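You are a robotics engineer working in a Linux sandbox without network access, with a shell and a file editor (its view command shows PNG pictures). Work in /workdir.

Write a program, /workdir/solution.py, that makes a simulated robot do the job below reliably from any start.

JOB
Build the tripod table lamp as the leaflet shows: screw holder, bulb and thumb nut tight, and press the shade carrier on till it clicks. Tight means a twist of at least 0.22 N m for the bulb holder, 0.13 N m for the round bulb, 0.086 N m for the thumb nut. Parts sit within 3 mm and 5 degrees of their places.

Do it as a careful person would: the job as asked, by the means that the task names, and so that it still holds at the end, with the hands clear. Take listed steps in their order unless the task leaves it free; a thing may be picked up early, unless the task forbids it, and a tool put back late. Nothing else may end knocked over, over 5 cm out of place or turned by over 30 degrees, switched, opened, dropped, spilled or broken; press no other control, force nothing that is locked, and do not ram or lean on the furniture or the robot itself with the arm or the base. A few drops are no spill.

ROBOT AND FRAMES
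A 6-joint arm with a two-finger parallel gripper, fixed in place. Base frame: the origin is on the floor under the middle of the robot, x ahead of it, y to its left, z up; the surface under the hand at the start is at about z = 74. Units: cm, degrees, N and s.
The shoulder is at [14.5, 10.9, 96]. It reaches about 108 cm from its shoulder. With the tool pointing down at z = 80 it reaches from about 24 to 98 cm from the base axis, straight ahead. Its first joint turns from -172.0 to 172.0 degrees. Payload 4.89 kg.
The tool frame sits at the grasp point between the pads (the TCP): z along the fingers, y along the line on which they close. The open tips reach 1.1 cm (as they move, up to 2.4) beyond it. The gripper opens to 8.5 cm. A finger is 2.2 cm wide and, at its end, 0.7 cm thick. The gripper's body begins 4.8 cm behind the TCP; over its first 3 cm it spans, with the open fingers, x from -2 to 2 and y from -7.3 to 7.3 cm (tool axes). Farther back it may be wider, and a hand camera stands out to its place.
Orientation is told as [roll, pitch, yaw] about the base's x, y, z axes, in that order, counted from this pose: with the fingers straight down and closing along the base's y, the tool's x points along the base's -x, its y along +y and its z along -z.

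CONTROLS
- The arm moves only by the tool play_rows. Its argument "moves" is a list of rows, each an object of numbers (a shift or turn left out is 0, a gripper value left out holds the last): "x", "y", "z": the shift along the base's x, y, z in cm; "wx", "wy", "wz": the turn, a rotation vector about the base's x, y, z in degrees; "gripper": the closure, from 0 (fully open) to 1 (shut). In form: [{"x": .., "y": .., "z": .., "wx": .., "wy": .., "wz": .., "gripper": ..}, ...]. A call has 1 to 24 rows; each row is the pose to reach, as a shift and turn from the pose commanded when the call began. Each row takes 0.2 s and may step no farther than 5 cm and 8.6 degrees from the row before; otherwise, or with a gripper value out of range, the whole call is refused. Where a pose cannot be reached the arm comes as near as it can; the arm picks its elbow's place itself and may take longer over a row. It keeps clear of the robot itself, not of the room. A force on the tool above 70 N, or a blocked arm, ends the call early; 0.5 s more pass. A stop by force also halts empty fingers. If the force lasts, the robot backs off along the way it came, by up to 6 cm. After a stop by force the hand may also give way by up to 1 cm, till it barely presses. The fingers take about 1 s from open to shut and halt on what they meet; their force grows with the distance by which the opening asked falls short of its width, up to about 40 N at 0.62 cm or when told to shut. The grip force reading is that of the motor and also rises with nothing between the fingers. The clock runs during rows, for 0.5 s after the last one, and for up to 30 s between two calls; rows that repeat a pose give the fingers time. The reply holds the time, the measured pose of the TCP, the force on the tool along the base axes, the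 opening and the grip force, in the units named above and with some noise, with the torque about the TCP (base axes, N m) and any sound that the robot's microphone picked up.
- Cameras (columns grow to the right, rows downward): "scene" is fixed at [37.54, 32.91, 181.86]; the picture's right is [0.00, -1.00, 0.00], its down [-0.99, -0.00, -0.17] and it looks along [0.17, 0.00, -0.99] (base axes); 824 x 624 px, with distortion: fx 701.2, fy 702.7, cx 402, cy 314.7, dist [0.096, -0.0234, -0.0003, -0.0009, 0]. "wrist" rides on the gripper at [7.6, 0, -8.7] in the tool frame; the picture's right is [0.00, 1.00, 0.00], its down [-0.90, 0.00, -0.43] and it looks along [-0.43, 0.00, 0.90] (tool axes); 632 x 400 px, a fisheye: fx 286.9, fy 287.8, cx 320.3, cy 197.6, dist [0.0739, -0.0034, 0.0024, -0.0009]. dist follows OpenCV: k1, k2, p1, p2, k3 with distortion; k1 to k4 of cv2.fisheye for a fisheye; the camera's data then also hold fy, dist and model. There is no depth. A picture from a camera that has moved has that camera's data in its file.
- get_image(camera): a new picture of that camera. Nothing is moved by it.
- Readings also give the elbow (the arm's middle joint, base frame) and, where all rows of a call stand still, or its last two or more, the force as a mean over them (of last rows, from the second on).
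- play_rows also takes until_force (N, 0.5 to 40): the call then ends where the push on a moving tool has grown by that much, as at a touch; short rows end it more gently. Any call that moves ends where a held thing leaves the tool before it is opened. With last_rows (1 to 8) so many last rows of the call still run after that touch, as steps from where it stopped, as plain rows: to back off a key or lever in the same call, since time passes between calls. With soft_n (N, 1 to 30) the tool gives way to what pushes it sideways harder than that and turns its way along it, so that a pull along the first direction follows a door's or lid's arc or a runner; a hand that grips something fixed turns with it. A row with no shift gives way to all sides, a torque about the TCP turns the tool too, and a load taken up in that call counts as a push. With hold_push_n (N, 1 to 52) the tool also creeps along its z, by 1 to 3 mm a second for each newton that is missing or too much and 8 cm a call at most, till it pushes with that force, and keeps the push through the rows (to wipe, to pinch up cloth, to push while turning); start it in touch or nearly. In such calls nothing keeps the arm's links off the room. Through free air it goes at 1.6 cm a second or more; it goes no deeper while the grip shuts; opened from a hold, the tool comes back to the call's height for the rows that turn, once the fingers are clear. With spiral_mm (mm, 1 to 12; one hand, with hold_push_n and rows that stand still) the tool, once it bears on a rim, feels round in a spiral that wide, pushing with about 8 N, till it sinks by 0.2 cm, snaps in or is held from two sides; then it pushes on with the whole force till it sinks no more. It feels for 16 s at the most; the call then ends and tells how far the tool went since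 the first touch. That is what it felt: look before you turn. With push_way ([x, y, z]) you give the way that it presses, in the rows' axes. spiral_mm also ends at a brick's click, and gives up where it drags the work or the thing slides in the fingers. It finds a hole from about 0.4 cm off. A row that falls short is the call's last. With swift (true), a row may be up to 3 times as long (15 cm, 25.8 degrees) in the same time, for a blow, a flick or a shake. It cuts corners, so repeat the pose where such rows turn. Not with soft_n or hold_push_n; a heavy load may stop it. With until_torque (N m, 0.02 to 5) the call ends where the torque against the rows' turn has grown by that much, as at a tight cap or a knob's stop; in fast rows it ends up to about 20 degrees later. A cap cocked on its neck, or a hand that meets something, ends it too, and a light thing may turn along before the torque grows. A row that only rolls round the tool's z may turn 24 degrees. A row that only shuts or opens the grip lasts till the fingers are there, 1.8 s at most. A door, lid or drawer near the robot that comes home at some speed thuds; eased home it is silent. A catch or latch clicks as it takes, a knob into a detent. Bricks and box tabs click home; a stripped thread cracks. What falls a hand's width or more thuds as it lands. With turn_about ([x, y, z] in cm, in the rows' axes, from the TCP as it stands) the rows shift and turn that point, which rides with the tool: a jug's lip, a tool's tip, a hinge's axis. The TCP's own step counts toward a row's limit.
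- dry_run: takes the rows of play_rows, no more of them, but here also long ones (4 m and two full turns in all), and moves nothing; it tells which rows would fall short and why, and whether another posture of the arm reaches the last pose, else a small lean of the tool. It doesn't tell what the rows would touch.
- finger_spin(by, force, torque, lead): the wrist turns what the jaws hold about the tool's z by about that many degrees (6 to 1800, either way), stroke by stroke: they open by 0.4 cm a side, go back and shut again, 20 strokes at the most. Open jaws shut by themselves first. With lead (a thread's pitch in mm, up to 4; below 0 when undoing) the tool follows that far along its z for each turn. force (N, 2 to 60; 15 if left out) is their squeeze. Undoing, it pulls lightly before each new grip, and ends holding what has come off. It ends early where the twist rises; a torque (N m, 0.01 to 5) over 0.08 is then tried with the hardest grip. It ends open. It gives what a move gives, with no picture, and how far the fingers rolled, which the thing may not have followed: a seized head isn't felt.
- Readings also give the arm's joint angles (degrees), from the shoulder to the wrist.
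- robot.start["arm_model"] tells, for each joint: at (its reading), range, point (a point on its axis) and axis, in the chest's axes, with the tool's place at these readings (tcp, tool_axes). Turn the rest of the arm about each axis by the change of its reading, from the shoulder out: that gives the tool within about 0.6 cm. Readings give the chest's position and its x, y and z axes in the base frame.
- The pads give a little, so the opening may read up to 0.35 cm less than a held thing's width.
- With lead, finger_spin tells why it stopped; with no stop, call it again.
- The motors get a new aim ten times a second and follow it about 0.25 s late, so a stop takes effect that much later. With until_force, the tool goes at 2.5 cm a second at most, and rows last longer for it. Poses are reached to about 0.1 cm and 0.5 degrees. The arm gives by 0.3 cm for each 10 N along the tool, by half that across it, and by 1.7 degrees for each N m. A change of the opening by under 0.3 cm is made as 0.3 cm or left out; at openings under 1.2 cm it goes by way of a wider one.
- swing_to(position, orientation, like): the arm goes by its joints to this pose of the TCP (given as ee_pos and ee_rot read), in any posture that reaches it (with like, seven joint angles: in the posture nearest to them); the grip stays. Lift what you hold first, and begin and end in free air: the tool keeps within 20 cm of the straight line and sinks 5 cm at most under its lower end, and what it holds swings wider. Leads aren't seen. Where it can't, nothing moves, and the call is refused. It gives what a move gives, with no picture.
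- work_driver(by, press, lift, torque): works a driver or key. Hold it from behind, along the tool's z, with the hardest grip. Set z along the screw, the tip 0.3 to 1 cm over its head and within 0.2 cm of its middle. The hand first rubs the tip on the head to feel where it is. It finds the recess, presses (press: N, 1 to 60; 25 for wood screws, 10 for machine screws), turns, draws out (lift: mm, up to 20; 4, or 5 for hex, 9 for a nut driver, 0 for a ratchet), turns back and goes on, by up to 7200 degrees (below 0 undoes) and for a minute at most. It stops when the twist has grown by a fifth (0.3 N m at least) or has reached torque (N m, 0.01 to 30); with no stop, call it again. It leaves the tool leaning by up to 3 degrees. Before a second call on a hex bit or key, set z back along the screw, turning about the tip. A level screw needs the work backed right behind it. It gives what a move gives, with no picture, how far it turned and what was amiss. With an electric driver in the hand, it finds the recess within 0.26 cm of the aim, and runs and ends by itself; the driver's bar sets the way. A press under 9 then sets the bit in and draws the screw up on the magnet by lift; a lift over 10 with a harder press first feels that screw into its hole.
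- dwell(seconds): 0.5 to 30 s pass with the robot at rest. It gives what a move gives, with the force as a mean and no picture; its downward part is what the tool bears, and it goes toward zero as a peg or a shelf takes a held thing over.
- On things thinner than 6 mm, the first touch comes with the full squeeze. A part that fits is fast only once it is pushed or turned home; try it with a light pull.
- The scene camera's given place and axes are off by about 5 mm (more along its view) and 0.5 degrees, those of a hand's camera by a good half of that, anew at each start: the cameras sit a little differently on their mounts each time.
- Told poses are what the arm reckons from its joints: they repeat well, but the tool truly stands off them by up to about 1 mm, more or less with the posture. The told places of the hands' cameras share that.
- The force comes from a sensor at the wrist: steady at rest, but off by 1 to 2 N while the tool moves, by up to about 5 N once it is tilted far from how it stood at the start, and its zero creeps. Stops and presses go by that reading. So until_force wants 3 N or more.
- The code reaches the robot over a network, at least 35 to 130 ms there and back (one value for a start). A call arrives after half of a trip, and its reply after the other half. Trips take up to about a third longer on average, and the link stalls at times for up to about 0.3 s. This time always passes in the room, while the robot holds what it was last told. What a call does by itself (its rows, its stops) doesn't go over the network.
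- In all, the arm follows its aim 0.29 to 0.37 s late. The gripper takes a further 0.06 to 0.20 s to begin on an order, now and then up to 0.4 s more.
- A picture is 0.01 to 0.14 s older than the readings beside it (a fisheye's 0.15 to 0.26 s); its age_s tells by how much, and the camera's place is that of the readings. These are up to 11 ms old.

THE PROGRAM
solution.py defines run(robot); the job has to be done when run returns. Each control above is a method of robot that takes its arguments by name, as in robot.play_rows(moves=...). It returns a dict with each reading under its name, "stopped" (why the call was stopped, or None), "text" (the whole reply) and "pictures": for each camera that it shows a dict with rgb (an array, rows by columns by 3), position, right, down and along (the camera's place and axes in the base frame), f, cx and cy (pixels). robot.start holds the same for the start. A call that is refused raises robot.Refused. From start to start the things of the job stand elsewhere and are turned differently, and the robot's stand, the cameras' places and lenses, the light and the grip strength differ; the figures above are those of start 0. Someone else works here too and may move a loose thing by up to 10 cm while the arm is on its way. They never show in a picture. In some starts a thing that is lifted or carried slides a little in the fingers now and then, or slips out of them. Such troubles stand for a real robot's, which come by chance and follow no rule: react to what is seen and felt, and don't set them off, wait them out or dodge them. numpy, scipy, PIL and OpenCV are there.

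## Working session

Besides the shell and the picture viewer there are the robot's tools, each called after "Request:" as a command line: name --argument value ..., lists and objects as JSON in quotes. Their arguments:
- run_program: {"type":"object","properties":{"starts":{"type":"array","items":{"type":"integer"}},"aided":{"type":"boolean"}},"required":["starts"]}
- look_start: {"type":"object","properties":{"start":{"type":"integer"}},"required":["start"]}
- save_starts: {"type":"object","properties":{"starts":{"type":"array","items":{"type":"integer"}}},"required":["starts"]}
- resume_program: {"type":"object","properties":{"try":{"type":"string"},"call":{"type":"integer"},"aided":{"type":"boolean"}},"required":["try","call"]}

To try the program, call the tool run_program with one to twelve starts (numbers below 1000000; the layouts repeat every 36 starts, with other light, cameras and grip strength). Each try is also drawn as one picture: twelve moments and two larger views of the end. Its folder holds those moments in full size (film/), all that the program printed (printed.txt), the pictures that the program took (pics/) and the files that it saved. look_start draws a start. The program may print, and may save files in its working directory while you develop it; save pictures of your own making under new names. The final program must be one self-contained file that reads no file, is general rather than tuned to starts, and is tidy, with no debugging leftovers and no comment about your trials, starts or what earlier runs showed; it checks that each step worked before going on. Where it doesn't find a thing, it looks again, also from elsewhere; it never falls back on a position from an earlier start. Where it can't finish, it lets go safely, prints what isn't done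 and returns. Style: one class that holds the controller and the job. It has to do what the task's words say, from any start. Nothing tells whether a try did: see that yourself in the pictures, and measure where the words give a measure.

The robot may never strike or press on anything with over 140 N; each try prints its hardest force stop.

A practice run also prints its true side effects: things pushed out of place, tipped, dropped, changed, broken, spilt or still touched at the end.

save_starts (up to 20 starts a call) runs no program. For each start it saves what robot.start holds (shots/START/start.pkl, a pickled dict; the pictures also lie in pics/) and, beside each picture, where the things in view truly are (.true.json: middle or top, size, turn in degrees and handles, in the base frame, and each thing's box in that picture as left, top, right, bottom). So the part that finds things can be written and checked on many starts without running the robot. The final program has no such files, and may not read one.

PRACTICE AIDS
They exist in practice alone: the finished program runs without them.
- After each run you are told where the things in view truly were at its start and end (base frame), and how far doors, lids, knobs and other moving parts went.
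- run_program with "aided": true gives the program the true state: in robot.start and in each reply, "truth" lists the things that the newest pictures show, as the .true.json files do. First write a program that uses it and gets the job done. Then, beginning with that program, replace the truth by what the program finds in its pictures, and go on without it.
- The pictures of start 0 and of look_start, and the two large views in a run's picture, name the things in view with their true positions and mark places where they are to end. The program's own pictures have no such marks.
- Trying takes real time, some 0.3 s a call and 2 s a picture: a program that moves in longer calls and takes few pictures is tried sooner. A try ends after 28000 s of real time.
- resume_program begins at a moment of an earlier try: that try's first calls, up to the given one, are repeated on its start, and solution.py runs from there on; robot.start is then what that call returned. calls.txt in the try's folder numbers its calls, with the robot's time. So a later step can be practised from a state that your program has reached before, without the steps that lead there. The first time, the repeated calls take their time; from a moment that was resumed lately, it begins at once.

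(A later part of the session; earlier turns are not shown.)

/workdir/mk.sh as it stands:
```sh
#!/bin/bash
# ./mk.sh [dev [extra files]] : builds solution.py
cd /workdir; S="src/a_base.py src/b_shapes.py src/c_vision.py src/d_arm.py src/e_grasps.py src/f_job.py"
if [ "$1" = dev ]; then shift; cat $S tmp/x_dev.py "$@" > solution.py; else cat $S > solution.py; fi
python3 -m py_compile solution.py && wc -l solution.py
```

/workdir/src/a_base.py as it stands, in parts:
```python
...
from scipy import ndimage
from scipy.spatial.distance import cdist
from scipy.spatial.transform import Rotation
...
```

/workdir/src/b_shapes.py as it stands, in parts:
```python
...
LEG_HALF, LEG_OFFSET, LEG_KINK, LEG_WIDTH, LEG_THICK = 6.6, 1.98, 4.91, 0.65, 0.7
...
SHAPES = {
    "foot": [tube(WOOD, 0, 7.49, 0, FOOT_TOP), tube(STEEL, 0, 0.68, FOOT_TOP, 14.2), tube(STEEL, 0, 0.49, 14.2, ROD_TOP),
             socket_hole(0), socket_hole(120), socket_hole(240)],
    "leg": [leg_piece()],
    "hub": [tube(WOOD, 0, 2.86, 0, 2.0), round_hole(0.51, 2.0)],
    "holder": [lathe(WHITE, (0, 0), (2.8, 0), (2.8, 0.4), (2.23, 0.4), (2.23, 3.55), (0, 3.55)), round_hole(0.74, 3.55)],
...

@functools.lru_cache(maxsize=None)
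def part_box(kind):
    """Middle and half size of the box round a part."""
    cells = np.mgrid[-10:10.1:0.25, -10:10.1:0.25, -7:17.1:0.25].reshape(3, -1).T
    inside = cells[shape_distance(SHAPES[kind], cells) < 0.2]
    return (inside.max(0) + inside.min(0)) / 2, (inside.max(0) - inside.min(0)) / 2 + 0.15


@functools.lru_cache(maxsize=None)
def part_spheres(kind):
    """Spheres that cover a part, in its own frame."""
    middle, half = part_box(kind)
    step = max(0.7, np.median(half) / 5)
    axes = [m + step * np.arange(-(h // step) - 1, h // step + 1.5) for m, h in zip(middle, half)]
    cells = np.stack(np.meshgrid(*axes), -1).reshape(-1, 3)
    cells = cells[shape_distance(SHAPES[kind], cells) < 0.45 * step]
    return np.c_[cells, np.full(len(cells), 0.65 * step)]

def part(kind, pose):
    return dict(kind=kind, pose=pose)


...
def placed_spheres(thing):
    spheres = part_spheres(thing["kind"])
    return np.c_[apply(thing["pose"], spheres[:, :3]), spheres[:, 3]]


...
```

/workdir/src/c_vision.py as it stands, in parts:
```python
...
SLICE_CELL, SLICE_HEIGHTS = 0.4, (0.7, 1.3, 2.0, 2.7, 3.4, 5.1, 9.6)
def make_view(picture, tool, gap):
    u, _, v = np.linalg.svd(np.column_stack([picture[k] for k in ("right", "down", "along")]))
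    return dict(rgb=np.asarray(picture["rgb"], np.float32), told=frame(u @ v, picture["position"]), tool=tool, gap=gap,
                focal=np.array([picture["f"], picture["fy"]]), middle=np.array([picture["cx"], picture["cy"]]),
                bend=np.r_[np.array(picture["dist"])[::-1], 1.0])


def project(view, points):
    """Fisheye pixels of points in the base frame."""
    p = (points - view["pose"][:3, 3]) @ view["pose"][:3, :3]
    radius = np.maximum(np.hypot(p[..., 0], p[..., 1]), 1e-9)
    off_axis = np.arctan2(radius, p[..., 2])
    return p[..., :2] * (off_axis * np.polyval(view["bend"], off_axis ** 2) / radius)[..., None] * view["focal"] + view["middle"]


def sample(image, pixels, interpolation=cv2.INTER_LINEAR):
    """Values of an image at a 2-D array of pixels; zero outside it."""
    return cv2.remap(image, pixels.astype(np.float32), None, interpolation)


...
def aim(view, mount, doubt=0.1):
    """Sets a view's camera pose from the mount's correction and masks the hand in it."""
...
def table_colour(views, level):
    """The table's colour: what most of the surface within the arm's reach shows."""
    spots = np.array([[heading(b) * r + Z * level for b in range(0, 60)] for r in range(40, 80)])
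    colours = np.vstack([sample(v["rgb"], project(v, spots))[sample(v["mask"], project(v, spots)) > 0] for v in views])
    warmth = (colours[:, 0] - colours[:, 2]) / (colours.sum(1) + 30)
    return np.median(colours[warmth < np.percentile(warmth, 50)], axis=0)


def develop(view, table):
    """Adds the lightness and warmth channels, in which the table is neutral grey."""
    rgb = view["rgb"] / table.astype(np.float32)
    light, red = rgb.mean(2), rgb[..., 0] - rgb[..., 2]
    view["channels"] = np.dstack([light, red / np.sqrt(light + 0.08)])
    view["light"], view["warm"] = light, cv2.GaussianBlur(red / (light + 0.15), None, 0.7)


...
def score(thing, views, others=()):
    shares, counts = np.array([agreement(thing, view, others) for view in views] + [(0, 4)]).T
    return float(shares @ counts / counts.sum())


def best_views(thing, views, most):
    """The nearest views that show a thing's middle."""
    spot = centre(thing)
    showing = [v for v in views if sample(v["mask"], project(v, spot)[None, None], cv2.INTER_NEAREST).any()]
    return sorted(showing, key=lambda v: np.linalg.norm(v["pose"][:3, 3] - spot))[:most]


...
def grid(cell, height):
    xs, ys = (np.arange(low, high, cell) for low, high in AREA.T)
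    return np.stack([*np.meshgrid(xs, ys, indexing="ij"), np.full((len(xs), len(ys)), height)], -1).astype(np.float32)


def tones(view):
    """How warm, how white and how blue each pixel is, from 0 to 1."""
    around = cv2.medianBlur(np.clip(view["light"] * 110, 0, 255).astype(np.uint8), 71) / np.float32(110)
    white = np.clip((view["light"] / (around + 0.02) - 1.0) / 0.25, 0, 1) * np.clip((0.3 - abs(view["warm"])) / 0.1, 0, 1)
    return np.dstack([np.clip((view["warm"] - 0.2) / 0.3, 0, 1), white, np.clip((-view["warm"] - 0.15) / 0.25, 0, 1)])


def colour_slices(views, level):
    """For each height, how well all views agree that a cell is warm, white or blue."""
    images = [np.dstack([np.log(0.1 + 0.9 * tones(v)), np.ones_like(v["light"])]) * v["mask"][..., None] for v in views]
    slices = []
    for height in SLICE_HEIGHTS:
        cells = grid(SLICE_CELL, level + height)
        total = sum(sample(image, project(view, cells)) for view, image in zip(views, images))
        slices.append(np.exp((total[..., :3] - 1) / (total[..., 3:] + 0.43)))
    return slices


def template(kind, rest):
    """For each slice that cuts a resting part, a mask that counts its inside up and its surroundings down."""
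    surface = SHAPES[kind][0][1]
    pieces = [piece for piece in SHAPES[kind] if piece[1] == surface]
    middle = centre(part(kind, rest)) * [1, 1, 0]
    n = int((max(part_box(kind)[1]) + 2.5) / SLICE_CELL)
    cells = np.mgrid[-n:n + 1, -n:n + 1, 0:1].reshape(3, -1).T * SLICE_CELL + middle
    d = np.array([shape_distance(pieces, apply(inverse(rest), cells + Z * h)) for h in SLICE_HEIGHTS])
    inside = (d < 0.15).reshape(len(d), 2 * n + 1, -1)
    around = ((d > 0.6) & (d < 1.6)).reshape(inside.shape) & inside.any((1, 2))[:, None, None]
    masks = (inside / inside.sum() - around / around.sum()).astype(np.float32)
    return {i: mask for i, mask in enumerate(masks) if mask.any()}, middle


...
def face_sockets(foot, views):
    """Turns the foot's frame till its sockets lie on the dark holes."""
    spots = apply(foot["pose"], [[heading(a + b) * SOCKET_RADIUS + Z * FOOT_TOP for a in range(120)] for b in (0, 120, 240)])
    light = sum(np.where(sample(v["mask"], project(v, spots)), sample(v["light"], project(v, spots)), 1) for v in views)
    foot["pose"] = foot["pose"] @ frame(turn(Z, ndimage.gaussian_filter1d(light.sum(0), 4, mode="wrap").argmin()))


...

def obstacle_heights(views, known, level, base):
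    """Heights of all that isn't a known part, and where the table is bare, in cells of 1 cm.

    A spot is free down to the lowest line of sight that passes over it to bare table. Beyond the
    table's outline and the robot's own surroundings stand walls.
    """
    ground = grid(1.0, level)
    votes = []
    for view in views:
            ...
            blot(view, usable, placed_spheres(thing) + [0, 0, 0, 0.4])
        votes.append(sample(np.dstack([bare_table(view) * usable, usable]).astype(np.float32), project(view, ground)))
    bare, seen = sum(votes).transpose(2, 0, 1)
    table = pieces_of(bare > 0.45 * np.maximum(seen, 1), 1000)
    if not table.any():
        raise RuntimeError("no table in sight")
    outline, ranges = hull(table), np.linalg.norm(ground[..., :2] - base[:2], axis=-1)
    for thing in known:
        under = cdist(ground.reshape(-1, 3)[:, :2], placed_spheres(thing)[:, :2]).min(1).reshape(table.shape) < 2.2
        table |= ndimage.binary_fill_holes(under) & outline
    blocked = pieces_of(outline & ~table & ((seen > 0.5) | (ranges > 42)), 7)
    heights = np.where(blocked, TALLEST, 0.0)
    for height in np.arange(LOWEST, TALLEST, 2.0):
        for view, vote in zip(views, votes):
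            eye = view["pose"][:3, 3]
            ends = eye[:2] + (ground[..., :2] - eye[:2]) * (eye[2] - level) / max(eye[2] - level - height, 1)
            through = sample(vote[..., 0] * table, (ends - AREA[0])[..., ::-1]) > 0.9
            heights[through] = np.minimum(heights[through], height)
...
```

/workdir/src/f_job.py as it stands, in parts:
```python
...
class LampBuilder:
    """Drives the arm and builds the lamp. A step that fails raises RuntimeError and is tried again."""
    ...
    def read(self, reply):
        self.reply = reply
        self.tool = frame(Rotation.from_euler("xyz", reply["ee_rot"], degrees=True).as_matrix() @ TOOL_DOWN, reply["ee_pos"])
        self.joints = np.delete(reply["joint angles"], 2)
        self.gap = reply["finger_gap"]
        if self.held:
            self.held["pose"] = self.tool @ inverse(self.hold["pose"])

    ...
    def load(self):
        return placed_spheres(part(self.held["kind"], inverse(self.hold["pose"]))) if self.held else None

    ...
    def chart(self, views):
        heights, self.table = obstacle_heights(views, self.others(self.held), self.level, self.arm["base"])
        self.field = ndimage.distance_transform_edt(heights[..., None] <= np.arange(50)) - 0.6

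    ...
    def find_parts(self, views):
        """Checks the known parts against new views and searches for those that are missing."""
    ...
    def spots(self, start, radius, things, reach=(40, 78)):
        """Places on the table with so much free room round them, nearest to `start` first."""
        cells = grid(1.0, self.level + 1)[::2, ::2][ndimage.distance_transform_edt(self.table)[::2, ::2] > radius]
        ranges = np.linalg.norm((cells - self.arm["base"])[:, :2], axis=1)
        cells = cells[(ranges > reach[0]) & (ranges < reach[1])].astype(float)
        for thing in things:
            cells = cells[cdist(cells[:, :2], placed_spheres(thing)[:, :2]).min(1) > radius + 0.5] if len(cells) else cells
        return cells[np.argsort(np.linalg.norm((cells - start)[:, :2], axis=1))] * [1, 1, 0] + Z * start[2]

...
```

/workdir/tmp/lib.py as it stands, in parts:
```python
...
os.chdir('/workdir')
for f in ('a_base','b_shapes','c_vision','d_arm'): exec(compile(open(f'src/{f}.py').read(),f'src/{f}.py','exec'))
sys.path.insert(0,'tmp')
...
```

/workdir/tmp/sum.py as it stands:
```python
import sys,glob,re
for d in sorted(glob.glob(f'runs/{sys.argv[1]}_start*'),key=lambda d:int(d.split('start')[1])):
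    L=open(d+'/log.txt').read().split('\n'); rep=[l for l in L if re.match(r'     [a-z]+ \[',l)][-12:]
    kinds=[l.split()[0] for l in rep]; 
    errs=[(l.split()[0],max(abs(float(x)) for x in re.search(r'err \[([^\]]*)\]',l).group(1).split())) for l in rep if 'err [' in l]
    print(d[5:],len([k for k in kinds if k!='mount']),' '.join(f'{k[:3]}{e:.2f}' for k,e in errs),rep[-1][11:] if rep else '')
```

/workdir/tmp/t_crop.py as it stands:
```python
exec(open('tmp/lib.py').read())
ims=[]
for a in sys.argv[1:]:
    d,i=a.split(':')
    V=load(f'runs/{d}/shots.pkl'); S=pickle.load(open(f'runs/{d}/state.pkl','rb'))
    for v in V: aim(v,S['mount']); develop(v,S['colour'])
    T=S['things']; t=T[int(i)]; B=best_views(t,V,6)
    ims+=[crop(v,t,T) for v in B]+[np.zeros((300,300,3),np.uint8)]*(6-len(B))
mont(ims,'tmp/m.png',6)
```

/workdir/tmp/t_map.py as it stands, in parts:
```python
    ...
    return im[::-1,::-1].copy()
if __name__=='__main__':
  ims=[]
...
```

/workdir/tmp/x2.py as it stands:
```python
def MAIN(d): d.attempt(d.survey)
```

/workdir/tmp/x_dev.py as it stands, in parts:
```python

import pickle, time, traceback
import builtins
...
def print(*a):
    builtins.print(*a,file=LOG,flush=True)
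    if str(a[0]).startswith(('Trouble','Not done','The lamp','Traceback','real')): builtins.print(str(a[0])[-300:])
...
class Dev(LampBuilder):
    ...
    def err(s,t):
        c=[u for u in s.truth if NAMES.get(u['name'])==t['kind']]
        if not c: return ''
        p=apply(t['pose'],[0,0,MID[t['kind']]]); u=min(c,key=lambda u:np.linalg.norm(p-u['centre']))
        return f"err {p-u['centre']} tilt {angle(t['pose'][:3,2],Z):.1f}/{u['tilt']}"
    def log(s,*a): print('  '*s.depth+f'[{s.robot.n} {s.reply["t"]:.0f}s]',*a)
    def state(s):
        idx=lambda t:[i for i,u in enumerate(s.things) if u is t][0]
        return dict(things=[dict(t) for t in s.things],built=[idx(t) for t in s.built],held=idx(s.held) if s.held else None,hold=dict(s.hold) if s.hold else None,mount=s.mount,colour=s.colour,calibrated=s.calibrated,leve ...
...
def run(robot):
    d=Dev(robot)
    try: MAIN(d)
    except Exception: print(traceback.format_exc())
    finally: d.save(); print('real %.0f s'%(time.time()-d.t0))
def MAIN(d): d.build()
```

Request:
run_program --starts '[3,6,8,10,13,14,15,16,17,18,19,20]' --aided true

```text
start 3: the program did not end by itself; ended at 119 s after 67 calls; force stops 0; side effects: none; picture: runs/031_start3/film.png
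truly, at the start (base frame, cm): lamp foot middle [40.9, 62.3, 82.1], turned 130.0 degrees; lamp leg middle [60.3, 63.8, 74.7], turned -43.0 degrees; lamp leg middle [63.5, 56.5, 74.7], turned -44.0 degrees; lamp leg middle [74.7, 52.6, 74.7], turned -39.0 degrees; lamp hub middle [45.7, 44.1, 75.0], turned -76.0 degrees; drum shade middle [29.7, 95.5, 79.3], turned -51.0 degrees; bulb holder middle [55.6, 47.4, 75.8], turned -25.0 degrees; round bulb middle [32.4, 44.6, 75.5], turned -118.0 degrees; shade carrier middle [40.4, 83.9, 75.8], turned -38.0 degrees; thumb nut middle [28.5, 75.9, 75.2], turned 88.0 degrees; bulb stand middle [60.5, 40.0, 75.0], turned -45.0 degrees; block letter middle [64.0, 32.2, 77.4], turned -45.0 degrees; block letter middle [70.4, 38.5, 77.4], turned -45.0 degrees
truly, at the end (base frame, cm): lamp foot middle [40.9, 62.3, 82.1], turned 130.0 degrees; lamp leg middle [60.3, 63.8, 74.7], turned -43.0 degrees; lamp leg middle [63.5, 56.5, 74.7], turned -44.0 degrees; lamp leg middle [74.7, 52.6, 74.7], turned -39.0 degrees; lamp hub middle [45.7, 44.1, 75.0], turned -76.0 degrees; drum shade middle [29.7, 95.5, 79.3], turned -51.0 degrees; bulb holder middle [55.6, 47.4, 75.8], turned -25.0 degrees; round bulb middle [32.4, 44.6, 75.5], turned -118.0 degrees; shade carrier middle [40.4, 83.9, 75.8], turned -38.0 degrees; thumb nut middle [28.5, 75.9, 75.2], turned 88.0 degrees; bulb stand middle [60.5, 40.0, 75.0], turned -45.0 degrees; block letter middle [64.0, 32.2, 77.4], turned -45.0 degrees; block letter middle [70.4, 38.5, 77.4], turned -45.0 degrees; lamp leaflet middle [66.7, 84.4, 87.3], turned -45.0 degrees; block letter middle [69.7, 26.5, 77.4], turned -45.0 degrees

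start 6: the program ran to its end; ended at 121 s after 67 calls; force stops 0; side effects: none; picture: runs/031_start6/film.png
truly, at the start (base frame, cm): lamp foot middle [8.7, 59.2, 82.1], turned 40.0 degrees; lamp leg middle [44.9, 62.6, 74.7], turned -45.0 degrees; lamp leg middle [49.6, 56.3, 74.7], turned -43.0 degrees; lamp leg middle [53.2, 49.5, 74.7], turned -42.0 degrees; lamp hub middle [30.5, 47.7, 75.0], turned 49.0 degrees; drum shade middle [14.3, 92.0, 79.3], turned -149.0 degrees; bulb holder middle [31.6, 58.6, 75.8], turned -63.0 degrees; round bulb middle [27.5, 77.0, 75.5], turned 19.0 degrees; shade carrier middle [20.3, 69.2, 75.8], turned 40.0 degrees; thumb nut middle [-2.7, 77.8, 75.2], turned -85.0 degrees; bulb stand middle [46.3, 40.0, 75.0], turned -45.0 degrees
truly, at the end (base frame, cm): lamp foot middle [8.7, 59.2, 82.1], turned 40.0 degrees; lamp leg middle [44.9, 62.6, 74.7], turned -45.0 degrees; lamp leg middle [49.6, 56.3, 74.7], turned -43.0 degrees; lamp leg middle [53.2, 49.5, 74.7], turned -42.0 degrees; lamp hub middle [30.5, 47.7, 75.0], turned 49.0 degrees; drum shade middle [14.3, 92.0, 79.3], turned -149.0 degrees; bulb holder middle [31.6, 58.6, 75.8], turned -63.0 degrees; round bulb middle [27.5, 77.0, 75.5], turned 19.0 degrees; shade carrier middle [20.3, 69.2, 75.8], turned 40.0 degrees; thumb nut middle [-2.7, 77.8, 75.2], turned -85.0 degrees; bulb stand middle [46.3, 40.0, 75.0], turned -45.0 degrees
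real 123 s

start 8: the program did not end by itself; ended at 119 s after 67 calls; force stops 0; side effects: none; picture: runs/031_start8/film.png
truly, at the start (base frame, cm): lamp foot middle [35.0, 68.0, 82.1], turned -57.0 degrees; lamp leg middle [47.3, 60.5, 74.7], turned -37.0 degrees; lamp leg middle [52.8, 52.9, 74.7], turned -49.0 degrees; lamp leg middle [63.4, 46.1, 74.7], turned -49.0 degrees; lamp hub middle [26.5, 50.3, 75.0], turned -70.0 degrees; drum shade middle [19.3, 87.9, 79.3], turned -137.0 degrees; bulb holder middle [43.5, 45.9, 75.8], turned -49.0 degrees; round bulb middle [24.0, 37.8, 75.5], turned 99.0 degrees; shade carrier middle [19.2, 60.9, 75.8], turned -112.0 degrees; thumb nut middle [10.9, 66.0, 75.2], turned 35.0 degrees; block letter middle [53.4, 28.6, 77.4], turned -45.0 degrees; bulb stand middle [49.9, 36.4, 75.0], turned -45.0 degrees; block letter middle [59.8, 35.0, 77.4], turned -45.0 degrees; block letter middle [59.0, 23.0, 77.4], turned -45.0 degrees; block letter middle [65.4, 29.3, 77.4], turned -45.0 degrees; block letter middle [64.7, 17.3, 77.4], turned -45.0 degrees
truly, at the end (base frame, cm): lamp foot middle [35.0, 68.0, 82.1], turned -57.0 degrees; lamp leg middle [47.3, 60.5, 74.7], turned -37.0 degrees; lamp leg middle [52.8, 52.9, 74.7], turned -49.0 degrees; lamp leg middle [63.4, 46.1, 74.7], turned -49.0 degrees; lamp hub middle [26.5, 50.3, 75.0], turned -70.0 degrees; drum shade middle [19.3, 87.9, 79.3], turned -137.0 degrees; bulb holder middle [43.5, 45.9, 75.8], turned -49.0 degrees; shade carrier middle [19.2, 60.9, 75.8], turned -112.0 degrees; thumb nut middle [10.9, 66.0, 75.2], turned 35.0 degrees; bulb stand middle [49.9, 36.4, 75.0], turned -45.0 degrees; lamp leaflet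 middle [55.7, 78.5, 87.3], turned -45.0 degrees; block letter middle [53.4, 28.6, 77.4], turned -45.0 degrees; block letter middle [59.8, 35.0, 77.4], turned -45.0 degrees

start 10: the program ran to its end; ended at 117 s after 67 calls; force stops 0; side effects: none; picture: runs/031_start10/film.png
truly, at the start (base frame, cm): lamp foot middle [17.7, 70.2, 82.1], turned -156.0 degrees; lamp leg middle [53.6, 62.8, 74.7], turned -11.0 degrees; lamp leg middle [56.0, 49.9, 74.7], turned -50.0 degrees; lamp leg middle [67.1, 48.1, 74.7], turned -44.0 degrees; lamp hub middle [45.1, 51.6, 75.0], turned -43.0 degrees; drum shade middle [28.9, 91.7, 79.3], turned 39.0 degrees; bulb holder middle [29.3, 60.2, 75.8], turned 146.0 degrees; round bulb middle [43.6, 34.6, 75.5], turned -154.0 degrees; shade carrier middle [38.3, 39.6, 75.8], turned -27.0 degrees; thumb nut middle [35.8, 79.2, 75.2], turned -76.0 degrees
truly, at the end (base frame, cm): lamp foot middle [17.7, 70.2, 82.1], turned -156.0 degrees; lamp leg middle [53.6, 62.8, 74.7], turned -11.0 degrees; lamp leg middle [56.0, 49.9, 74.7], turned -50.0 degrees; lamp leg middle [67.1, 48.1, 74.7], turned -44.0 degrees; lamp hub middle [45.1, 51.6, 75.0], turned -43.0 degrees; drum shade middle [28.9, 91.7, 79.3], turned 39.0 degrees; bulb holder middle [29.3, 60.2, 75.8], turned 146.0 degrees; round bulb middle [43.6, 34.6, 75.5], turned -154.0 degrees; shade carrier middle [38.3, 39.6, 75.8], turned -27.0 degrees; thumb nut middle [35.8, 79.2, 75.2], turned -76.0 degrees
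real 113 s

start 13: the program ran to its end; ended at 116 s after 67 calls; force stops 0; side effects: none; picture: runs/031_start13/film.png
truly, at the start (base frame, cm): lamp foot middle [18.5, 58.7, 82.1], turned 170.0 degrees; lamp leg middle [39.1, 58.2, 74.7], turned -42.0 degrees; lamp leg middle [49.7, 58.3, 74.7], turned -44.0 degrees; lamp leg middle [56.5, 54.5, 74.7], turned -43.0 degrees; lamp hub middle [34.2, 66.5, 75.0], turned -112.0 degrees; drum shade middle [26.8, 80.0, 79.3], turned -45.0 degrees; bulb holder middle [39.7, 31.6, 75.8], turned 137.0 degrees; round bulb middle [30.0, 37.1, 75.5], turned 76.0 degrees; shade carrier middle [6.5, 71.3, 75.8], turned 104.0 degrees; thumb nut middle [9.2, 88.3, 75.2], turned -83.0 degrees
truly, at the end (base frame, cm): lamp foot middle [18.5, 58.7, 82.1], turned 170.0 degrees; lamp leg middle [39.1, 58.2, 74.7], turned -42.0 degrees; lamp leg middle [49.7, 58.3, 74.7], turned -44.0 degrees; lamp leg middle [56.5, 54.5, 74.7], turned -43.0 degrees; lamp hub middle [34.2, 66.5, 75.0], turned -112.0 degrees; drum shade middle [26.8, 80.0, 79.3], turned -45.0 degrees; bulb holder middle [39.7, 31.6, 75.8], turned 137.0 degrees; round bulb middle [30.0, 37.1, 75.5], turned 76.0 degrees; shade carrier middle [6.5, 71.3, 75.8], turned 104.0 degrees; thumb nut middle [9.2, 88.3, 75.2], turned -83.0 degrees; bulb stand middle [46.3, 40.0, 75.0], turned -45.0 degrees; block letter middle [49.9, 32.2, 77.4], turned -45.0 degrees; block letter middle [56.2, 38.5, 77.4], turned -45.0 degrees
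real 113 s

start 14: the program ran to its end; ended at 243 s after 132 calls; force stops 0; side effects: none; picture: runs/031_start14/film.png
truly, at the start (base frame, cm): lamp foot middle [36.3, 73.7, 82.1], turned 126.0 degrees; lamp leg middle [40.1, 58.0, 74.7], turned -42.0 degrees; lamp leg middle [54.1, 61.7, 74.7], turned -45.0 degrees; lamp leg middle [56.6, 53.8, 74.7], turned -44.0 degrees; lamp hub middle [28.7, 52.6, 75.0], turned 140.0 degrees; drum shade middle [18.4, 96.8, 79.3], turned -38.0 degrees; bulb holder middle [65.5, 50.8, 75.8], turned -26.0 degrees; round bulb middle [34.8, 39.5, 75.5], turned -34.0 degrees; shade carrier middle [19.6, 58.6, 75.8], turned 125.0 degrees; thumb nut middle [15.7, 76.9, 75.2], turned -55.0 degrees
truly, at the end (base frame, cm): lamp foot middle [43.5, 73.6, 82.1], turned 128.0 degrees; lamp leg middle [40.1, 58.0, 74.7], turned -42.0 degrees; lamp leg middle [54.1, 61.7, 74.7], turned -45.0 degrees; lamp leg middle [56.6, 53.8, 74.7], turned -44.0 degrees; lamp hub middle [28.7, 52.6, 75.0], turned 140.0 degrees; drum shade middle [18.4, 96.8, 79.3], turned -38.0 degrees; bulb holder middle [65.5, 50.8, 75.8], turned -26.0 degrees; round bulb middle [34.8, 39.5, 75.5], turned -34.0 degrees; shade carrier middle [19.6, 58.6, 75.8], turned 125.0 degrees; thumb nut middle [15.7, 76.9, 75.2], turned -55.0 degrees; bulb stand middle [49.9, 43.5, 75.0], turned -45.0 degrees; block letter middle [53.4, 35.7, 77.4], turned -45.0 degrees; block letter middle [59.8, 42.1, 77.4], turned -45.0 degrees; lamp leaflet middle [56.1, 87.9, 87.3], turned -45.0 degrees; block letter middle [59.0, 30.1, 77.4], turned -45.0 degrees; block letter middle [65.4, 36.4, 77.4], turned -45.0 degrees
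Trouble: the foot isn't where it was seen.
real 132 s

start 15: the program ran to its end; ended at 105 s after 56 calls; force stops 0; side effects: none; picture: runs/031_start15/film.png
truly, at the start (base frame, cm): lamp foot middle [48.3, 20.9, 82.1], turned -110.0 degrees; lamp leg middle [68.3, 13.0, 74.7], turned -96.0 degrees; lamp leg middle [70.4, 4.7, 74.7], turned -93.0 degrees; lamp leg middle [70.8, -2.7, 74.7], turned -91.0 degrees; lamp hub middle [71.5, 27.4, 75.0], turned -128.0 degrees; drum shade middle [70.2, 54.5, 79.3], turned -106.0 degrees; bulb holder middle [73.0, -12.6, 75.8], turned -73.0 degrees; round bulb middle [43.4, -5.6, 75.5], turned -139.0 degrees; shade carrier middle [55.7, 38.0, 80.0], turned -114.0 degrees; thumb nut middle [51.5, 52.3, 75.2], turned -54.0 degrees; block letter middle [53.0, -12.5, 77.4], turned -90.0 degrees; block letter middle [62.0, -12.5, 77.4], turned -90.0 degrees; bulb stand middle [56.0, -4.5, 75.0], turned -90.0 degrees; block letter middle [53.0, -20.5, 77.4], turned -90.0 degrees; block letter middle [62.0, -20.5, 77.4], turned -90.0 degrees; block letter middle [71.0, -20.5, 77.4], turned -90.0 degrees
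truly, at the end (base frame, cm): lamp foot middle [48.3, 20.9, 82.1], turned -110.0 degrees; lamp leg middle [68.3, 13.0, 74.7], turned -96.0 degrees; lamp leg middle [70.4, 4.7, 74.7], turned -93.0 degrees; lamp leg middle [70.8, -2.7, 74.7], turned -91.0 degrees; lamp hub middle [71.5, 27.4, 75.0], turned -128.0 degrees; drum shade middle [70.2, 54.5, 79.3], turned -106.0 degrees; bulb holder middle [73.0, -12.6, 75.8], turned -73.0 degrees; round bulb middle [43.4, -5.6, 75.5], turned -139.0 degrees; shade carrier middle [55.7, 38.0, 80.0], turned -114.0 degrees; thumb nut middle [51.5, 52.3, 75.2], turned -54.0 degrees; bulb stand middle [56.0, -4.5, 75.0], turned -90.0 degrees; block letter middle [53.0, -12.5, 77.4], turned -90.0 degrees; block letter middle [62.0, -12.5, 77.4], turned -90.0 degrees; block letter middle [53.0, -20.5, 77.4], turned -90.0 degrees
real 113 s

start 16: the program ran to its end; ended at 115 s after 67 calls; force stops 0; side effects: none; picture: runs/031_start16/film.png
truly, at the start (base frame, cm): lamp foot middle [24.1, 73.8, 82.1], turned -44.0 degrees; lamp leg middle [30.3, 60.3, 74.7], turned -30.0 degrees; lamp leg middle [45.4, 60.5, 74.7], turned -43.0 degrees; lamp leg middle [54.1, 54.7, 74.7], turned -41.0 degrees; lamp hub middle [13.0, 62.0, 75.0], turned -88.0 degrees; drum shade middle [14.8, 99.6, 79.3], turned -118.0 degrees; bulb holder middle [31.4, 43.5, 75.8], turned 116.0 degrees; round bulb middle [35.6, 52.6, 75.5], turned 80.0 degrees; shade carrier middle [0.4, 83.5, 75.8], turned -149.0 degrees; thumb nut middle [2.1, 65.2, 75.2], turned -14.0 degrees
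truly, at the end (base frame, cm): lamp foot middle [24.1, 73.8, 82.1], turned -44.0 degrees; lamp leg middle [30.3, 60.3, 74.7], turned -30.0 degrees; lamp leg middle [45.4, 60.5, 74.7], turned -43.0 degrees; lamp leg middle [54.1, 54.7, 74.7], turned -41.0 degrees; lamp hub middle [13.0, 62.0, 75.0], turned -88.0 degrees; drum shade middle [14.8, 99.6, 79.3], turned -118.0 degrees; bulb holder middle [31.4, 43.5, 75.8], turned 116.0 degrees; round bulb middle [35.6, 52.6, 75.5], turned 80.0 degrees; shade carrier middle [0.4, 83.5, 75.8], turned -149.0 degrees; thumb nut middle [2.1, 65.2, 75.2], turned -14.0 degrees; bulb stand middle [42.8, 43.5, 75.0], turned -45.0 degrees; lamp leaflet middle [51.0, 84.7, 87.3], turned -43.0 degrees; block letter middle [46.3, 35.7, 77.4], turned -45.0 degrees; block letter middle [52.7, 42.1, 77.4], turned -45.0 degrees
real 123 s

start 17: the program did not end by itself; ended at 116 s after 67 calls; force stops 0; side effects: none; picture: runs/031_start17/film.png
truly, at the start (base frame, cm): lamp foot middle [28.0, 70.9, 82.1], turned -129.0 degrees; lamp leg middle [43.1, 63.2, 74.7], turned -51.0 degrees; lamp leg middle [53.4, 56.5, 74.7], turned -60.0 degrees; lamp leg middle [59.9, 48.3, 74.7], turned -57.0 degrees; lamp hub middle [31.6, 55.3, 75.0], turned -21.0 degrees; drum shade middle [18.2, 93.0, 79.3], turned 72.0 degrees; bulb holder middle [40.5, 45.5, 75.8], turned 56.0 degrees; round bulb middle [32.0, 36.9, 75.5], turned -3.0 degrees; shade carrier middle [19.5, 49.2, 75.8], turned -107.0 degrees; thumb nut middle [20.8, 60.5, 75.2], turned 168.0 degrees
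truly, at the end (base frame, cm): lamp foot middle [28.0, 70.9, 82.1], turned -129.0 degrees; lamp leg middle [43.1, 63.2, 74.7], turned -51.0 degrees; lamp leg middle [53.4, 56.5, 74.7], turned -60.0 degrees; lamp leg middle [59.9, 48.3, 74.7], turned -57.0 degrees; lamp hub middle [31.6, 55.3, 75.0], turned -21.0 degrees; drum shade middle [18.2, 93.0, 79.3], turned 72.0 degrees; bulb holder middle [40.5, 45.5, 75.8], turned 56.0 degrees; round bulb middle [32.0, 36.9, 75.5], turned -3.0 degrees; shade carrier middle [19.5, 49.2, 75.8], turned -107.0 degrees; thumb nut middle [20.8, 60.5, 75.2], turned 168.0 degrees; bulb stand middle [49.9, 36.4, 75.0], turned -45.0 degrees; lamp leaflet middle [56.1, 80.9, 87.3], turned -45.0 degrees; block letter middle [53.4, 28.6, 77.4], turned -45.0 degrees; block letter middle [59.8, 35.0, 77.4], turned -45.0 degrees

start 18: the program ran to its end; ended at 115 s after 67 calls; force stops 0; side effects: none; picture: runs/031_start18/film.png
truly, at the start (base frame, cm): lamp foot middle [33.8, 69.2, 82.1], turned -38.0 degrees; lamp leg middle [45.7, 59.2, 74.7], turned -64.0 degrees; lamp leg middle [53.7, 53.7, 74.7], turned -45.0 degrees; lamp leg middle [59.0, 48.4, 74.7], turned -45.0 degrees; lamp hub middle [27.8, 53.9, 75.0], turned 79.0 degrees; drum shade middle [13.3, 84.4, 79.3], turned -108.0 degrees; bulb holder middle [31.2, 36.2, 75.8], turned 133.0 degrees; round bulb middle [64.7, 44.3, 75.5], turned 7.0 degrees; shade carrier middle [17.8, 59.1, 75.8], turned -25.0 degrees; thumb nut middle [5.7, 54.8, 75.2], turned -166.0 degrees
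truly, at the end (base frame, cm): lamp foot middle [33.8, 69.2, 82.1], turned -38.0 degrees; lamp leg middle [45.7, 59.2, 74.7], turned -64.0 degrees; lamp leg middle [53.7, 53.7, 74.7], turned -45.0 degrees; lamp leg middle [59.0, 48.4, 74.7], turned -45.0 degrees; lamp hub middle [27.8, 53.9, 75.0], turned 79.0 degrees; drum shade middle [13.3, 84.4, 79.3], turned -108.0 degrees; bulb holder middle [31.2, 36.2, 75.8], turned 133.0 degrees; round bulb middle [64.7, 44.3, 75.5], turned 7.0 degrees; shade carrier middle [17.8, 59.1, 75.8], turned -25.0 degrees; thumb nut middle [5.7, 54.8, 75.2], turned -166.0 degrees; bulb stand middle [49.9, 36.4, 75.0], turned -45.0 degrees; lamp leaflet middle [50.7, 83.8, 87.3], turned -41.0 degrees; block letter middle [53.4, 28.6, 77.4], turned -45.0 degrees; block letter middle [59.8, 35.0, 77.4], turned -45.0 degrees
real 113 s

start 19: the program ran to its end; ended at 90 s after 54 calls; force stops 0; side effects: none; picture: runs/031_start19/film.png
truly, at the start (base frame, cm): lamp foot middle [67.8, 14.9, 82.1], turned -177.0 degrees; lamp leg middle [71.0, 2.5, 74.7], turned -90.0 degrees; lamp leg middle [72.0, -5.3, 74.7], turned -87.0 degrees; lamp leg middle [74.1, -16.6, 74.7], turned -94.0 degrees; lamp hub middle [44.8, -0.3, 75.0], turned -43.0 degrees; drum shade middle [74.1, 49.6, 79.3], turned -24.0 degrees; bulb holder middle [50.8, 22.5, 75.8], turned 156.0 degrees; round bulb middle [38.9, -11.0, 75.5], turned 131.0 degrees; shade carrier middle [49.9, 36.4, 75.8], turned -106.0 degrees; thumb nut middle [39.8, 28.8, 75.2], turned -7.0 degrees; block letter middle [53.0, -22.5, 77.4], turned -90.0 degrees; block letter middle [53.0, -30.5, 77.4], turned -90.0 degrees; block letter middle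 [53.0, -38.5, 77.4], turned -90.0 degrees; block letter middle [62.0, -22.5, 77.4], turned -90.0 degrees; block letter middle [62.0, -30.5, 77.4], turned -90.0 degrees; bulb stand middle [56.0, -14.5, 75.0], turned -90.0 degrees
truly, at the end (base frame, cm): lamp foot middle [67.8, 14.9, 82.1], turned -177.0 degrees; lamp leg middle [71.0, 2.5, 74.7], turned -90.0 degrees; lamp leg middle [72.0, -5.3, 74.7], turned -87.0 degrees; lamp leg middle [74.1, -16.6, 74.7], turned -94.0 degrees; lamp hub middle [44.8, -0.3, 75.0], turned -43.0 degrees; drum shade middle [74.1, 49.6, 79.3], turned -24.0 degrees; bulb holder middle [50.8, 22.5, 75.8], turned 156.0 degrees; round bulb middle [38.9, -11.0, 75.5], turned 131.0 degrees; shade carrier middle [49.9, 36.4, 75.8], turned -106.0 degrees; bulb stand middle [56.0, -14.5, 75.0], turned -90.0 degrees; lamp leaflet middle [90.1, 13.1, 87.3], turned -90.0 degrees; block letter middle [53.0, -22.5, 77.4], turned -90.0 degrees; block letter middle [62.0, -22.5, 77.4], turned -90.0 degrees; block letter middle [53.0, -30.5, 77.4], turned -90.0 degrees; block letter middle [62.0, -30.5, 77.4], turned -90.0 degrees
real 97 s

start 20: the program ran to its end; ended at 117 s after 67 calls; force stops 0; side effects: none; picture: runs/031_start20/film.png
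truly, at the start (base frame, cm): lamp foot middle [35.6, 60.1, 82.1], turned -40.0 degrees; lamp leg middle [52.0, 55.5, 74.7], turned -45.0 degrees; lamp leg middle [57.7, 50.3, 74.7], turned -44.0 degrees; lamp leg middle [60.9, 40.9, 74.7], turned -41.0 degrees; lamp hub middle [34.7, 41.6, 75.0], turned -52.0 degrees; drum shade middle [31.6, 92.2, 79.3], turned -131.0 degrees; bulb holder middle [20.6, 46.7, 75.8], turned 80.0 degrees; round bulb middle [44.2, 47.6, 75.5], turned 49.0 degrees; shade carrier middle [18.7, 64.2, 75.8], turned 42.0 degrees; thumb nut middle [45.2, 69.1, 75.2], turned -9.0 degrees
truly, at the end (base frame, cm): lamp foot middle [35.6, 60.1, 82.1], turned -40.0 degrees; lamp leg middle [52.0, 55.5, 74.7], turned -45.0 degrees; lamp leg middle [57.7, 50.3, 74.7], turned -44.0 degrees; lamp leg middle [60.9, 40.9, 74.7], turned -41.0 degrees; lamp hub middle [34.7, 41.6, 75.0], turned -52.0 degrees; drum shade middle [31.6, 92.2, 79.3], turned -131.0 degrees; bulb holder middle [20.6, 46.7, 75.8], turned 80.0 degrees; round bulb middle [44.2, 47.6, 75.5], turned 49.0 degrees; shade carrier middle [18.7, 64.2, 75.8], turned 42.0 degrees; thumb nut middle [45.2, 69.1, 75.2], turned -9.0 degrees; bulb stand middle [53.4, 32.9, 75.0], turned -45.0 degrees; block letter middle [56.9, 25.1, 77.4], turned -45.0 degrees; block letter middle [63.3, 31.5, 77.4], turned -45.0 degrees; lamp leaflet middle [61.6, 73.1, 87.3], turned -47.0 degrees
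real 117 s
```

```bash
cd /workdir; for s in 3 8 17; do echo == $s; ls -la runs/031_start$s | tail -n +4 | awk '{print $5,$9}' | xargs; cat runs/031_start$s/printed.txt | tail -3; tail -2 runs/031_start$s/log.txt | cut -c1-150; done; python3 tmp/sum.py 031; free -m; df -h /workdir | tail -1; dmesg 2>/dev/null | tail -3; cat /sys/fs/cgroup/memory.max /sys/fs/cgroup/memory.events 2>/dev/null
```

```text
== 3
1256 calls.txt 4096 film 1318656 film.png 318 log.txt 4096 pics 0 printed.txt 83274 solution.py
  [67 119s] refit foot ['17', '20', '16', '19', '14'] OK 0.89 moved [ 0.   -0.01 -0.03  0.    0.    0.11] err [-0.11 -0.05 -0.05] tilt 0.0/0
  [67 119s] refit shade ['16', '20', '19', '12', '11'] OK 0.80 moved [-0.01  0.02  0.    0.    0.   -0.19] err [-0.13  0.04 -0.01] tilt 0.0/0
== 8
1255 calls.txt 4096 film 1272579 film.png 318 log.txt 4096 pics 0 printed.txt 83274 solution.py
  [67 118s] refit foot ['16', '19', '14', '20', '18'] OK 0.86 moved [-0.   -0.01 -0.01  0.    0.   -0.03] err [-0.08 -0.06 -0.04] tilt 0.0/0
  [67 118s] refit shade ['16', '17', '20', '18', '11'] OK 0.79 moved [-0.05  0.01  0.    0.    0.    0.2 ] err [-0.2  -0.05 -0.01] tilt 0.0/0
== 17
1252 calls.txt 4096 film 1246426 film.png 318 log.txt 4096 pics 0 printed.txt 83274 solution.py
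  [67 116s] refit foot ['17', '16', '19', '14', '20'] OK 0.87 moved [-0.   -0.01 -0.01  0.    0.    0.1 ] err [-0.05  0.02 -0.11] tilt 0.0/0
  [67 116s] refit shade ['19', '20', '18', '11', '12'] OK 0.81 moved [ 0.01 -0.06  0.    0.    0.   -0.14] err [-0.1  -0.01 -0.01] tilt 0.0/0
031_start3 0  
031_start6 11 foo0.08 sha0.20 leg0.16 leg0.11 leg0.08 hub0.02 hol0.05 bul0.04 sta0.02 car0.06 nut0.15 [-0.42  0.24  0.23 -0.1  -0.24 -0.35]
031_start8 0  
031_start10 11 foo0.08 sha0.13 leg0.06 leg0.15 leg0.08 hub0.13 hol0.06 bul0.11 car0.10 nut0.08 [-0.12  0.14 -0.3  -0.09  0.12  0.01]
031_start13 11 foo0.10 sha0.07 leg0.09 leg0.05 leg0.07 hub0.03 hol0.24 bul0.11 sta0.14 car0.18 nut0.12 [ 0.11  0.1  -0.6  -0.4   0.16  0.32]
031_start14 11 foo0.08 sha0.11 leg0.14 leg0.09 leg0.17 hub0.24 hol0.14 bul0.14 sta0.14 car0.15 nut0.12 [ 0.23 -0.   -0.26 -0.22 -0.05  0.16]
031_start15 11 foo0.19 sha0.29 leg0.14 leg0.26 leg0.33 hub0.41 hol0.15 bul0.08 sta0.15 car0.27 nut0.24 [ 0.36 -0.34  0.   -0.07  0.19  0.23]
031_start16 11 foo0.08 sha0.06 leg0.17 leg0.16 leg0.15 hub0.12 hol0.11 bul0.22 sta0.16 car0.16 nut0.13 [ 0.29  0.   -0.19  0.19  0.09 -0.11]
031_start17 0  
031_start18 11 foo0.04 sha0.17 leg0.07 leg0.08 leg0.07 hub0.05 hol0.10 bul0.09 sta0.15 car0.06 nut0.11 [ 0.07  0.24 -0.83  0.09 -0.21  0.11]
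031_start19 11 foo0.09 sha0.17 leg0.09 leg0.06 leg0.04 hub0.06 hol0.11 bul0.07 sta0.11 car0.11 nut0.05 [-0.23 -0.23  0.16  0.17 -0.2  -0.07]
031_start20 11 foo0.08 sha0.05 leg0.18 leg0.11 leg0.16 hub0.12 hol0.08 bul0.11 sta0.09 car0.11 nut0.07 [-0.19  0.07  0.37  0.1   0.08  0.13]
               total        used        free      shared  buff/cache   available
Mem:            3984         345        3434          13         425        3639
Swap:              0           0           0
/dev/vda        252G  2.7G   79G   4% /
```

```bash
cd /workdir && python3 - <<'E'
p='src/b_shapes.py'; s=open(p).read()
old=s[s.index('@functools.lru_cache(maxsize=None)\ndef part_box'):s.index('@functools.lru_cache(maxsize=None)\ndef part_spheres')]
new='''@functools.lru_cache(maxsize=None)
def part_box(kind):
    """Middle and half size of the box round a part."""
    corners = []
    for piece, _, data in SHAPES[kind]:
        for side in (1, -1):
            if piece == "lathe":
                corners += [(side * r, side * r, z) for r, z in data]
            elif piece == "prism":
                corners += [(x, side * LEG_THICK, z) for x, z in data]
            elif piece == "wire":
                corners += [end[:3] + side * end[3] for end in data]
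    low, high = np.min(corners, 0), np.max(corners, 0)
    return (high + low) / 2, (high - low) / 2 + 0.15


'''
s=s.replace(old,new)
open(p,'w').write(s)
p='src/c_vision.py'; s=open(p).read()
s=s.replace('''    return dict(rgb=np.asarray(picture["rgb"], np.float32), told''','''    return dict(rgb=np.asarray(picture["rgb"], np.uint8), told''')
s=s.replace('''    colours = np.vstack([sample(v["rgb"], project(v, spots))[sample(v["mask"], project(v, spots)) > 0] for v in views])
''','''    colours = np.vstack([sample(v["rgb"], project(v, spots))[sample(v["mask"], project(v, spots)) > 0] for v in views]) * 1.0
''')
s=s.replace('''    view["light"], view["warm"] = light, cv2.GaussianBlur(red / (light + 0.15), None, 0.7)
''','')
old=s[s.index('def tones('):s.index('def template(')]
new='''def tones(view):
    """How warm, how white and how blue each pixel is, from 0 to 1."""
    light, warmth = cv2.split(view["channels"])
    warm = cv2.GaussianBlur(warmth * np.sqrt(light + 0.08) / (light + 0.15), None, 0.7)
    around = cv2.medianBlur(np.clip(light * 110, 0, 255).astype(np.uint8), 71) / np.float32(110)
    white = np.clip((light / (around + 0.02) - 1.0) / 0.25, 0, 1) * np.clip((0.3 - abs(warm)) / 0.1, 0, 1)
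    return np.dstack([np.clip((warm - 0.2) / 0.3, 0, 1), white, np.clip((-warm - 0.15) / 0.25, 0, 1)])


def colour_slices(views, level):
    """For each height, how well all views agree that a cell is warm, white or blue."""
    grids = [grid(SLICE_CELL, level + height) for height in SLICE_HEIGHTS]
    totals = np.zeros((len(grids), *grids[0].shape[:2], 4), np.float32)
    for view in views:
        image = np.dstack([np.log(0.1 + 0.9 * tones(view)), np.ones(view["mask"].shape, np.float32)]) * view["mask"][..., None]
        for total, cells in zip(totals, grids):
            total += sample(image, project(view, cells))
    return np.exp((totals[..., :3] - 1) / (totals[..., 3:] + 0.43))


'''
s=s.replace(old,new)
s=s.replace('sample(v["light"], project(v, spots)), 1)','sample(v["channels"], project(v, spots))[..., 0], 1)')
s=s.replace('''        under = cdist(ground.reshape(-1, 3)[:, :2], placed_spheres(thing)[:, :2]).min(1).reshape(table.shape) < 2.2
''','''        under = distances_to(thing, ground) < 2.2
''')
s=s.replace('''def obstacle_heights(''','''def distances_to(thing, spots):
    """Distances of spots from a thing, as seen from above."""
    return KDTree(placed_spheres(thing)[:, :2]).query(spots[..., :2])[0]


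def obstacle_heights(''')
open(p,'w').write(s)
p='src/a_base.py'; s=open(p).read()
s=s.replace("from scipy.spatial.distance import cdist","from scipy.spatial import KDTree\nfrom scipy.spatial.distance import cdist")
open(p,'w').write(s)
p='src/f_job.py'; s=open(p).read()
s=s.replace("cells = cells[cdist(cells[:, :2], placed_spheres(thing)[:, :2]).min(1) > radius + 0.5] if len(cells) else cells","cells = cells[distances_to(thing, cells) > radius + 0.5]")
open(p,'w').write(s)
p='tmp/x_dev.py'; s=open(p).read()
s=s.replace("print('real %.0f s'%(time.time()-d.t0))","print('real %.0f s cpu %.0f s mem %d MB'%(time.time()-d.t0,time.process_time(),resource.getrusage(0).ru_maxrss/1024))").replace("import pickle, time, traceback","import pickle, time, traceback, resource")
open(p,'w').write(s)
E
cat > tmp/t_replay.py <<'E'
# replays a survey offline
exec(open('tmp/lib.py').read())
for f in ('e_grasps','f_job'): exec(compile(open(f'src/{f}.py').read(),f'src/{f}.py','exec'))
import resource
np.set_printoptions(precision=2,suppress=True,linewidth=170)
def replay(d):
    S=pickle.load(open(f'runs/{d}/state.pkl','rb')); V=load(f'runs/{d}/shots.pkl')
    b=LampBuilder.__new__(LampBuilder); b.arm=S['arm']; b.level=74.; b.mount=S['mount']; b.things=[]; b.built=[]; b.held=None; b.calibrated=True
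    for v in V: aim(v,b.mount); develop(v,S['colour'])
    return b,V,S
if __name__=='__main__':
  for d in sys.argv[1:]:
    b,V,S=replay(d); truth=[u for v in V for u in v['truth']]
    t0=time.time(); b.find_parts(V); t1=time.time(); b.chart(V)
    print(d,len(V),len(b.things),'%.0f %.0f s'%(t1-t0,time.time()-t1),resource.getrusage(0).ru_maxrss//1024,'MB',' '.join('%s %.2f/%.2f'%(t['kind'][:3],abs(err(t,truth)).max(),score(t,best_views(t,V,5),b.things)) for t in b.things))
E
python3 tmp/t_replay.py 030_start3 030_start8 031_start6; python3 -m cProfile -s cumtime tmp/t_replay.py 031_start20 | head -40 | cut -c1-150
```

```text
030_start3 17 11 10 0 s 220 MB foo 0.11/0.82 sha 0.07/0.83 leg 0.05/0.84 leg 0.03/0.84 leg 0.06/0.82 hub 0.05/0.76 hol 0.16/0.74 bul 0.09/0.86 sta 0.14/0.93 car 0.10/0.85 nut 0.08/0.83
030_start8 17 11 10 0 s 266 MB foo 0.08/0.78 sha 0.14/0.81 leg 0.15/0.84 leg 0.18/0.83 leg 0.16/0.82 hub 0.11/0.67 hol 0.13/0.66 bul 0.14/0.82 sta 0.19/0.94 car 0.16/0.75 nut 0.13/0.84
031_start6 21 11 10 0 s 280 MB foo 0.07/0.87 sha 0.20/0.75 leg 0.16/0.72 leg 0.11/0.70 leg 0.08/0.66 hub 0.02/0.63 hol 0.05/0.72 bul 0.04/0.85 sta 0.02/0.90 car 0.05/0.82 nut 0.15/0.83
031_start20 21 11 12 1 s 235 MB foo 0.08/0.86 sha 0.05/0.72 leg 0.18/0.81 leg 0.11/0.81 leg 0.16/0.71 hub 0.12/0.70 hol 0.08/0.57 bul 0.11/0.80 sta 0.
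         5012634 function calls (4996506 primitive calls) in 13.185 seconds

   Ordered by: cumulative time

   ncalls  tottime  percall  cumtime  percall filename:lineno(function)
    402/1    0.004    0.000   13.186   13.186 {built-in method builtins.exec}
        1    0.000    0.000   13.186   13.186 t_replay.py:1(<module>)
        1    0.000    0.000   11.735   11.735 f_job.py:304(find_parts)
        9    0.001    0.000   10.514    1.168 c_vision.py:285(detect)
        9    0.086    0.010    5.671    0.630 c_vision.py:228(proposals)
     1095    5.433    0.005    5.433    0.005 {filter2D}
       50    0.001    0.000    4.812    0.096 c_vision.py:274(tried)
      805    0.176    0.000    3.751    0.005 c_vision.py:69(outline_in)
       50    0.072    0.001    3.454    0.069 c_vision.py:120(adjust)
      805    0.043    0.000    1.874    0.002 b_shapes.py:208(contour)
       61    0.001    0.000    1.698    0.028 c_vision.py:168(score)
      305    0.004    0.000    1.697    0.006 c_vision.py:158(agreement)
     2183    0.251    0.000    1.365    0.001 b_shapes.py:153(part_distance)
    17440    0.088    0.000    1.327    0.000 b_shapes.py:186(piece_contour)
        1    0.000    0.000    1.221    1.221 f_job.py:307(<lambda>)
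        1    0.081    0.081    1.221    1.221 c_vision.py:203(colour_slices)
     1555    0.051    0.000    1.065    0.001 c_vision.py:103(compare)
     8736    0.901    0.000    1.061    0.000 c_vision.py:18(project)
       57    0.002    0.000    0.940    0.016 __init__.py:1(<module>)
     9740    0.180    0.000    0.817    0.000 b_shapes.py:164(lathe_contour)
    53577    0.729    0.000    0.729    0.000 {method 'reduce' of 'numpy.ufunc' objects}
    18505    0.216    0.000    0.722    0.000 numeric.py:1556(cross)
     1555    0.165    0.000    0.710    0.000 c_vision.py:88(find_edges)
     1312    0.055    0.000    0.703    0.001 b_shapes.py:91(shape_distance)
    64596    0.204    0.000    0.635    0.000 _linalg.py:2623(norm)
    38731    0.429    0.000    0.594    0.000 _index_tricks_impl.py:344(__getitem__)
     2449    0.318    0.000    0.575    0.000 b_shapes.py:81(polygon_distance)
        1    0.001    0.001    0.557    0.557 f_job.py:241(chart)
    55860    0.124    0.000    0.461    0.000 numeric.py:1482(moveaxis)
        1    0.085    0.085    0.451    0.451 c_vision.py:329(obstacle_heights)
     7160    0.006    0.000    0.441    0.000 c_vision.py:26(sample)
     7160    0.404    0.000    0.404    0.000 {remap}
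     9343    0.002    0.000    0.389    0.000 {method 'join' of 'str' objects}
       12    0.000    0.000    0.386    0.032 t_replay.py:15(<genexpr>)
```

```bash
cd /workdir
./mk.sh dev tmp/x2.py
```

```text
1686 solution.py
```

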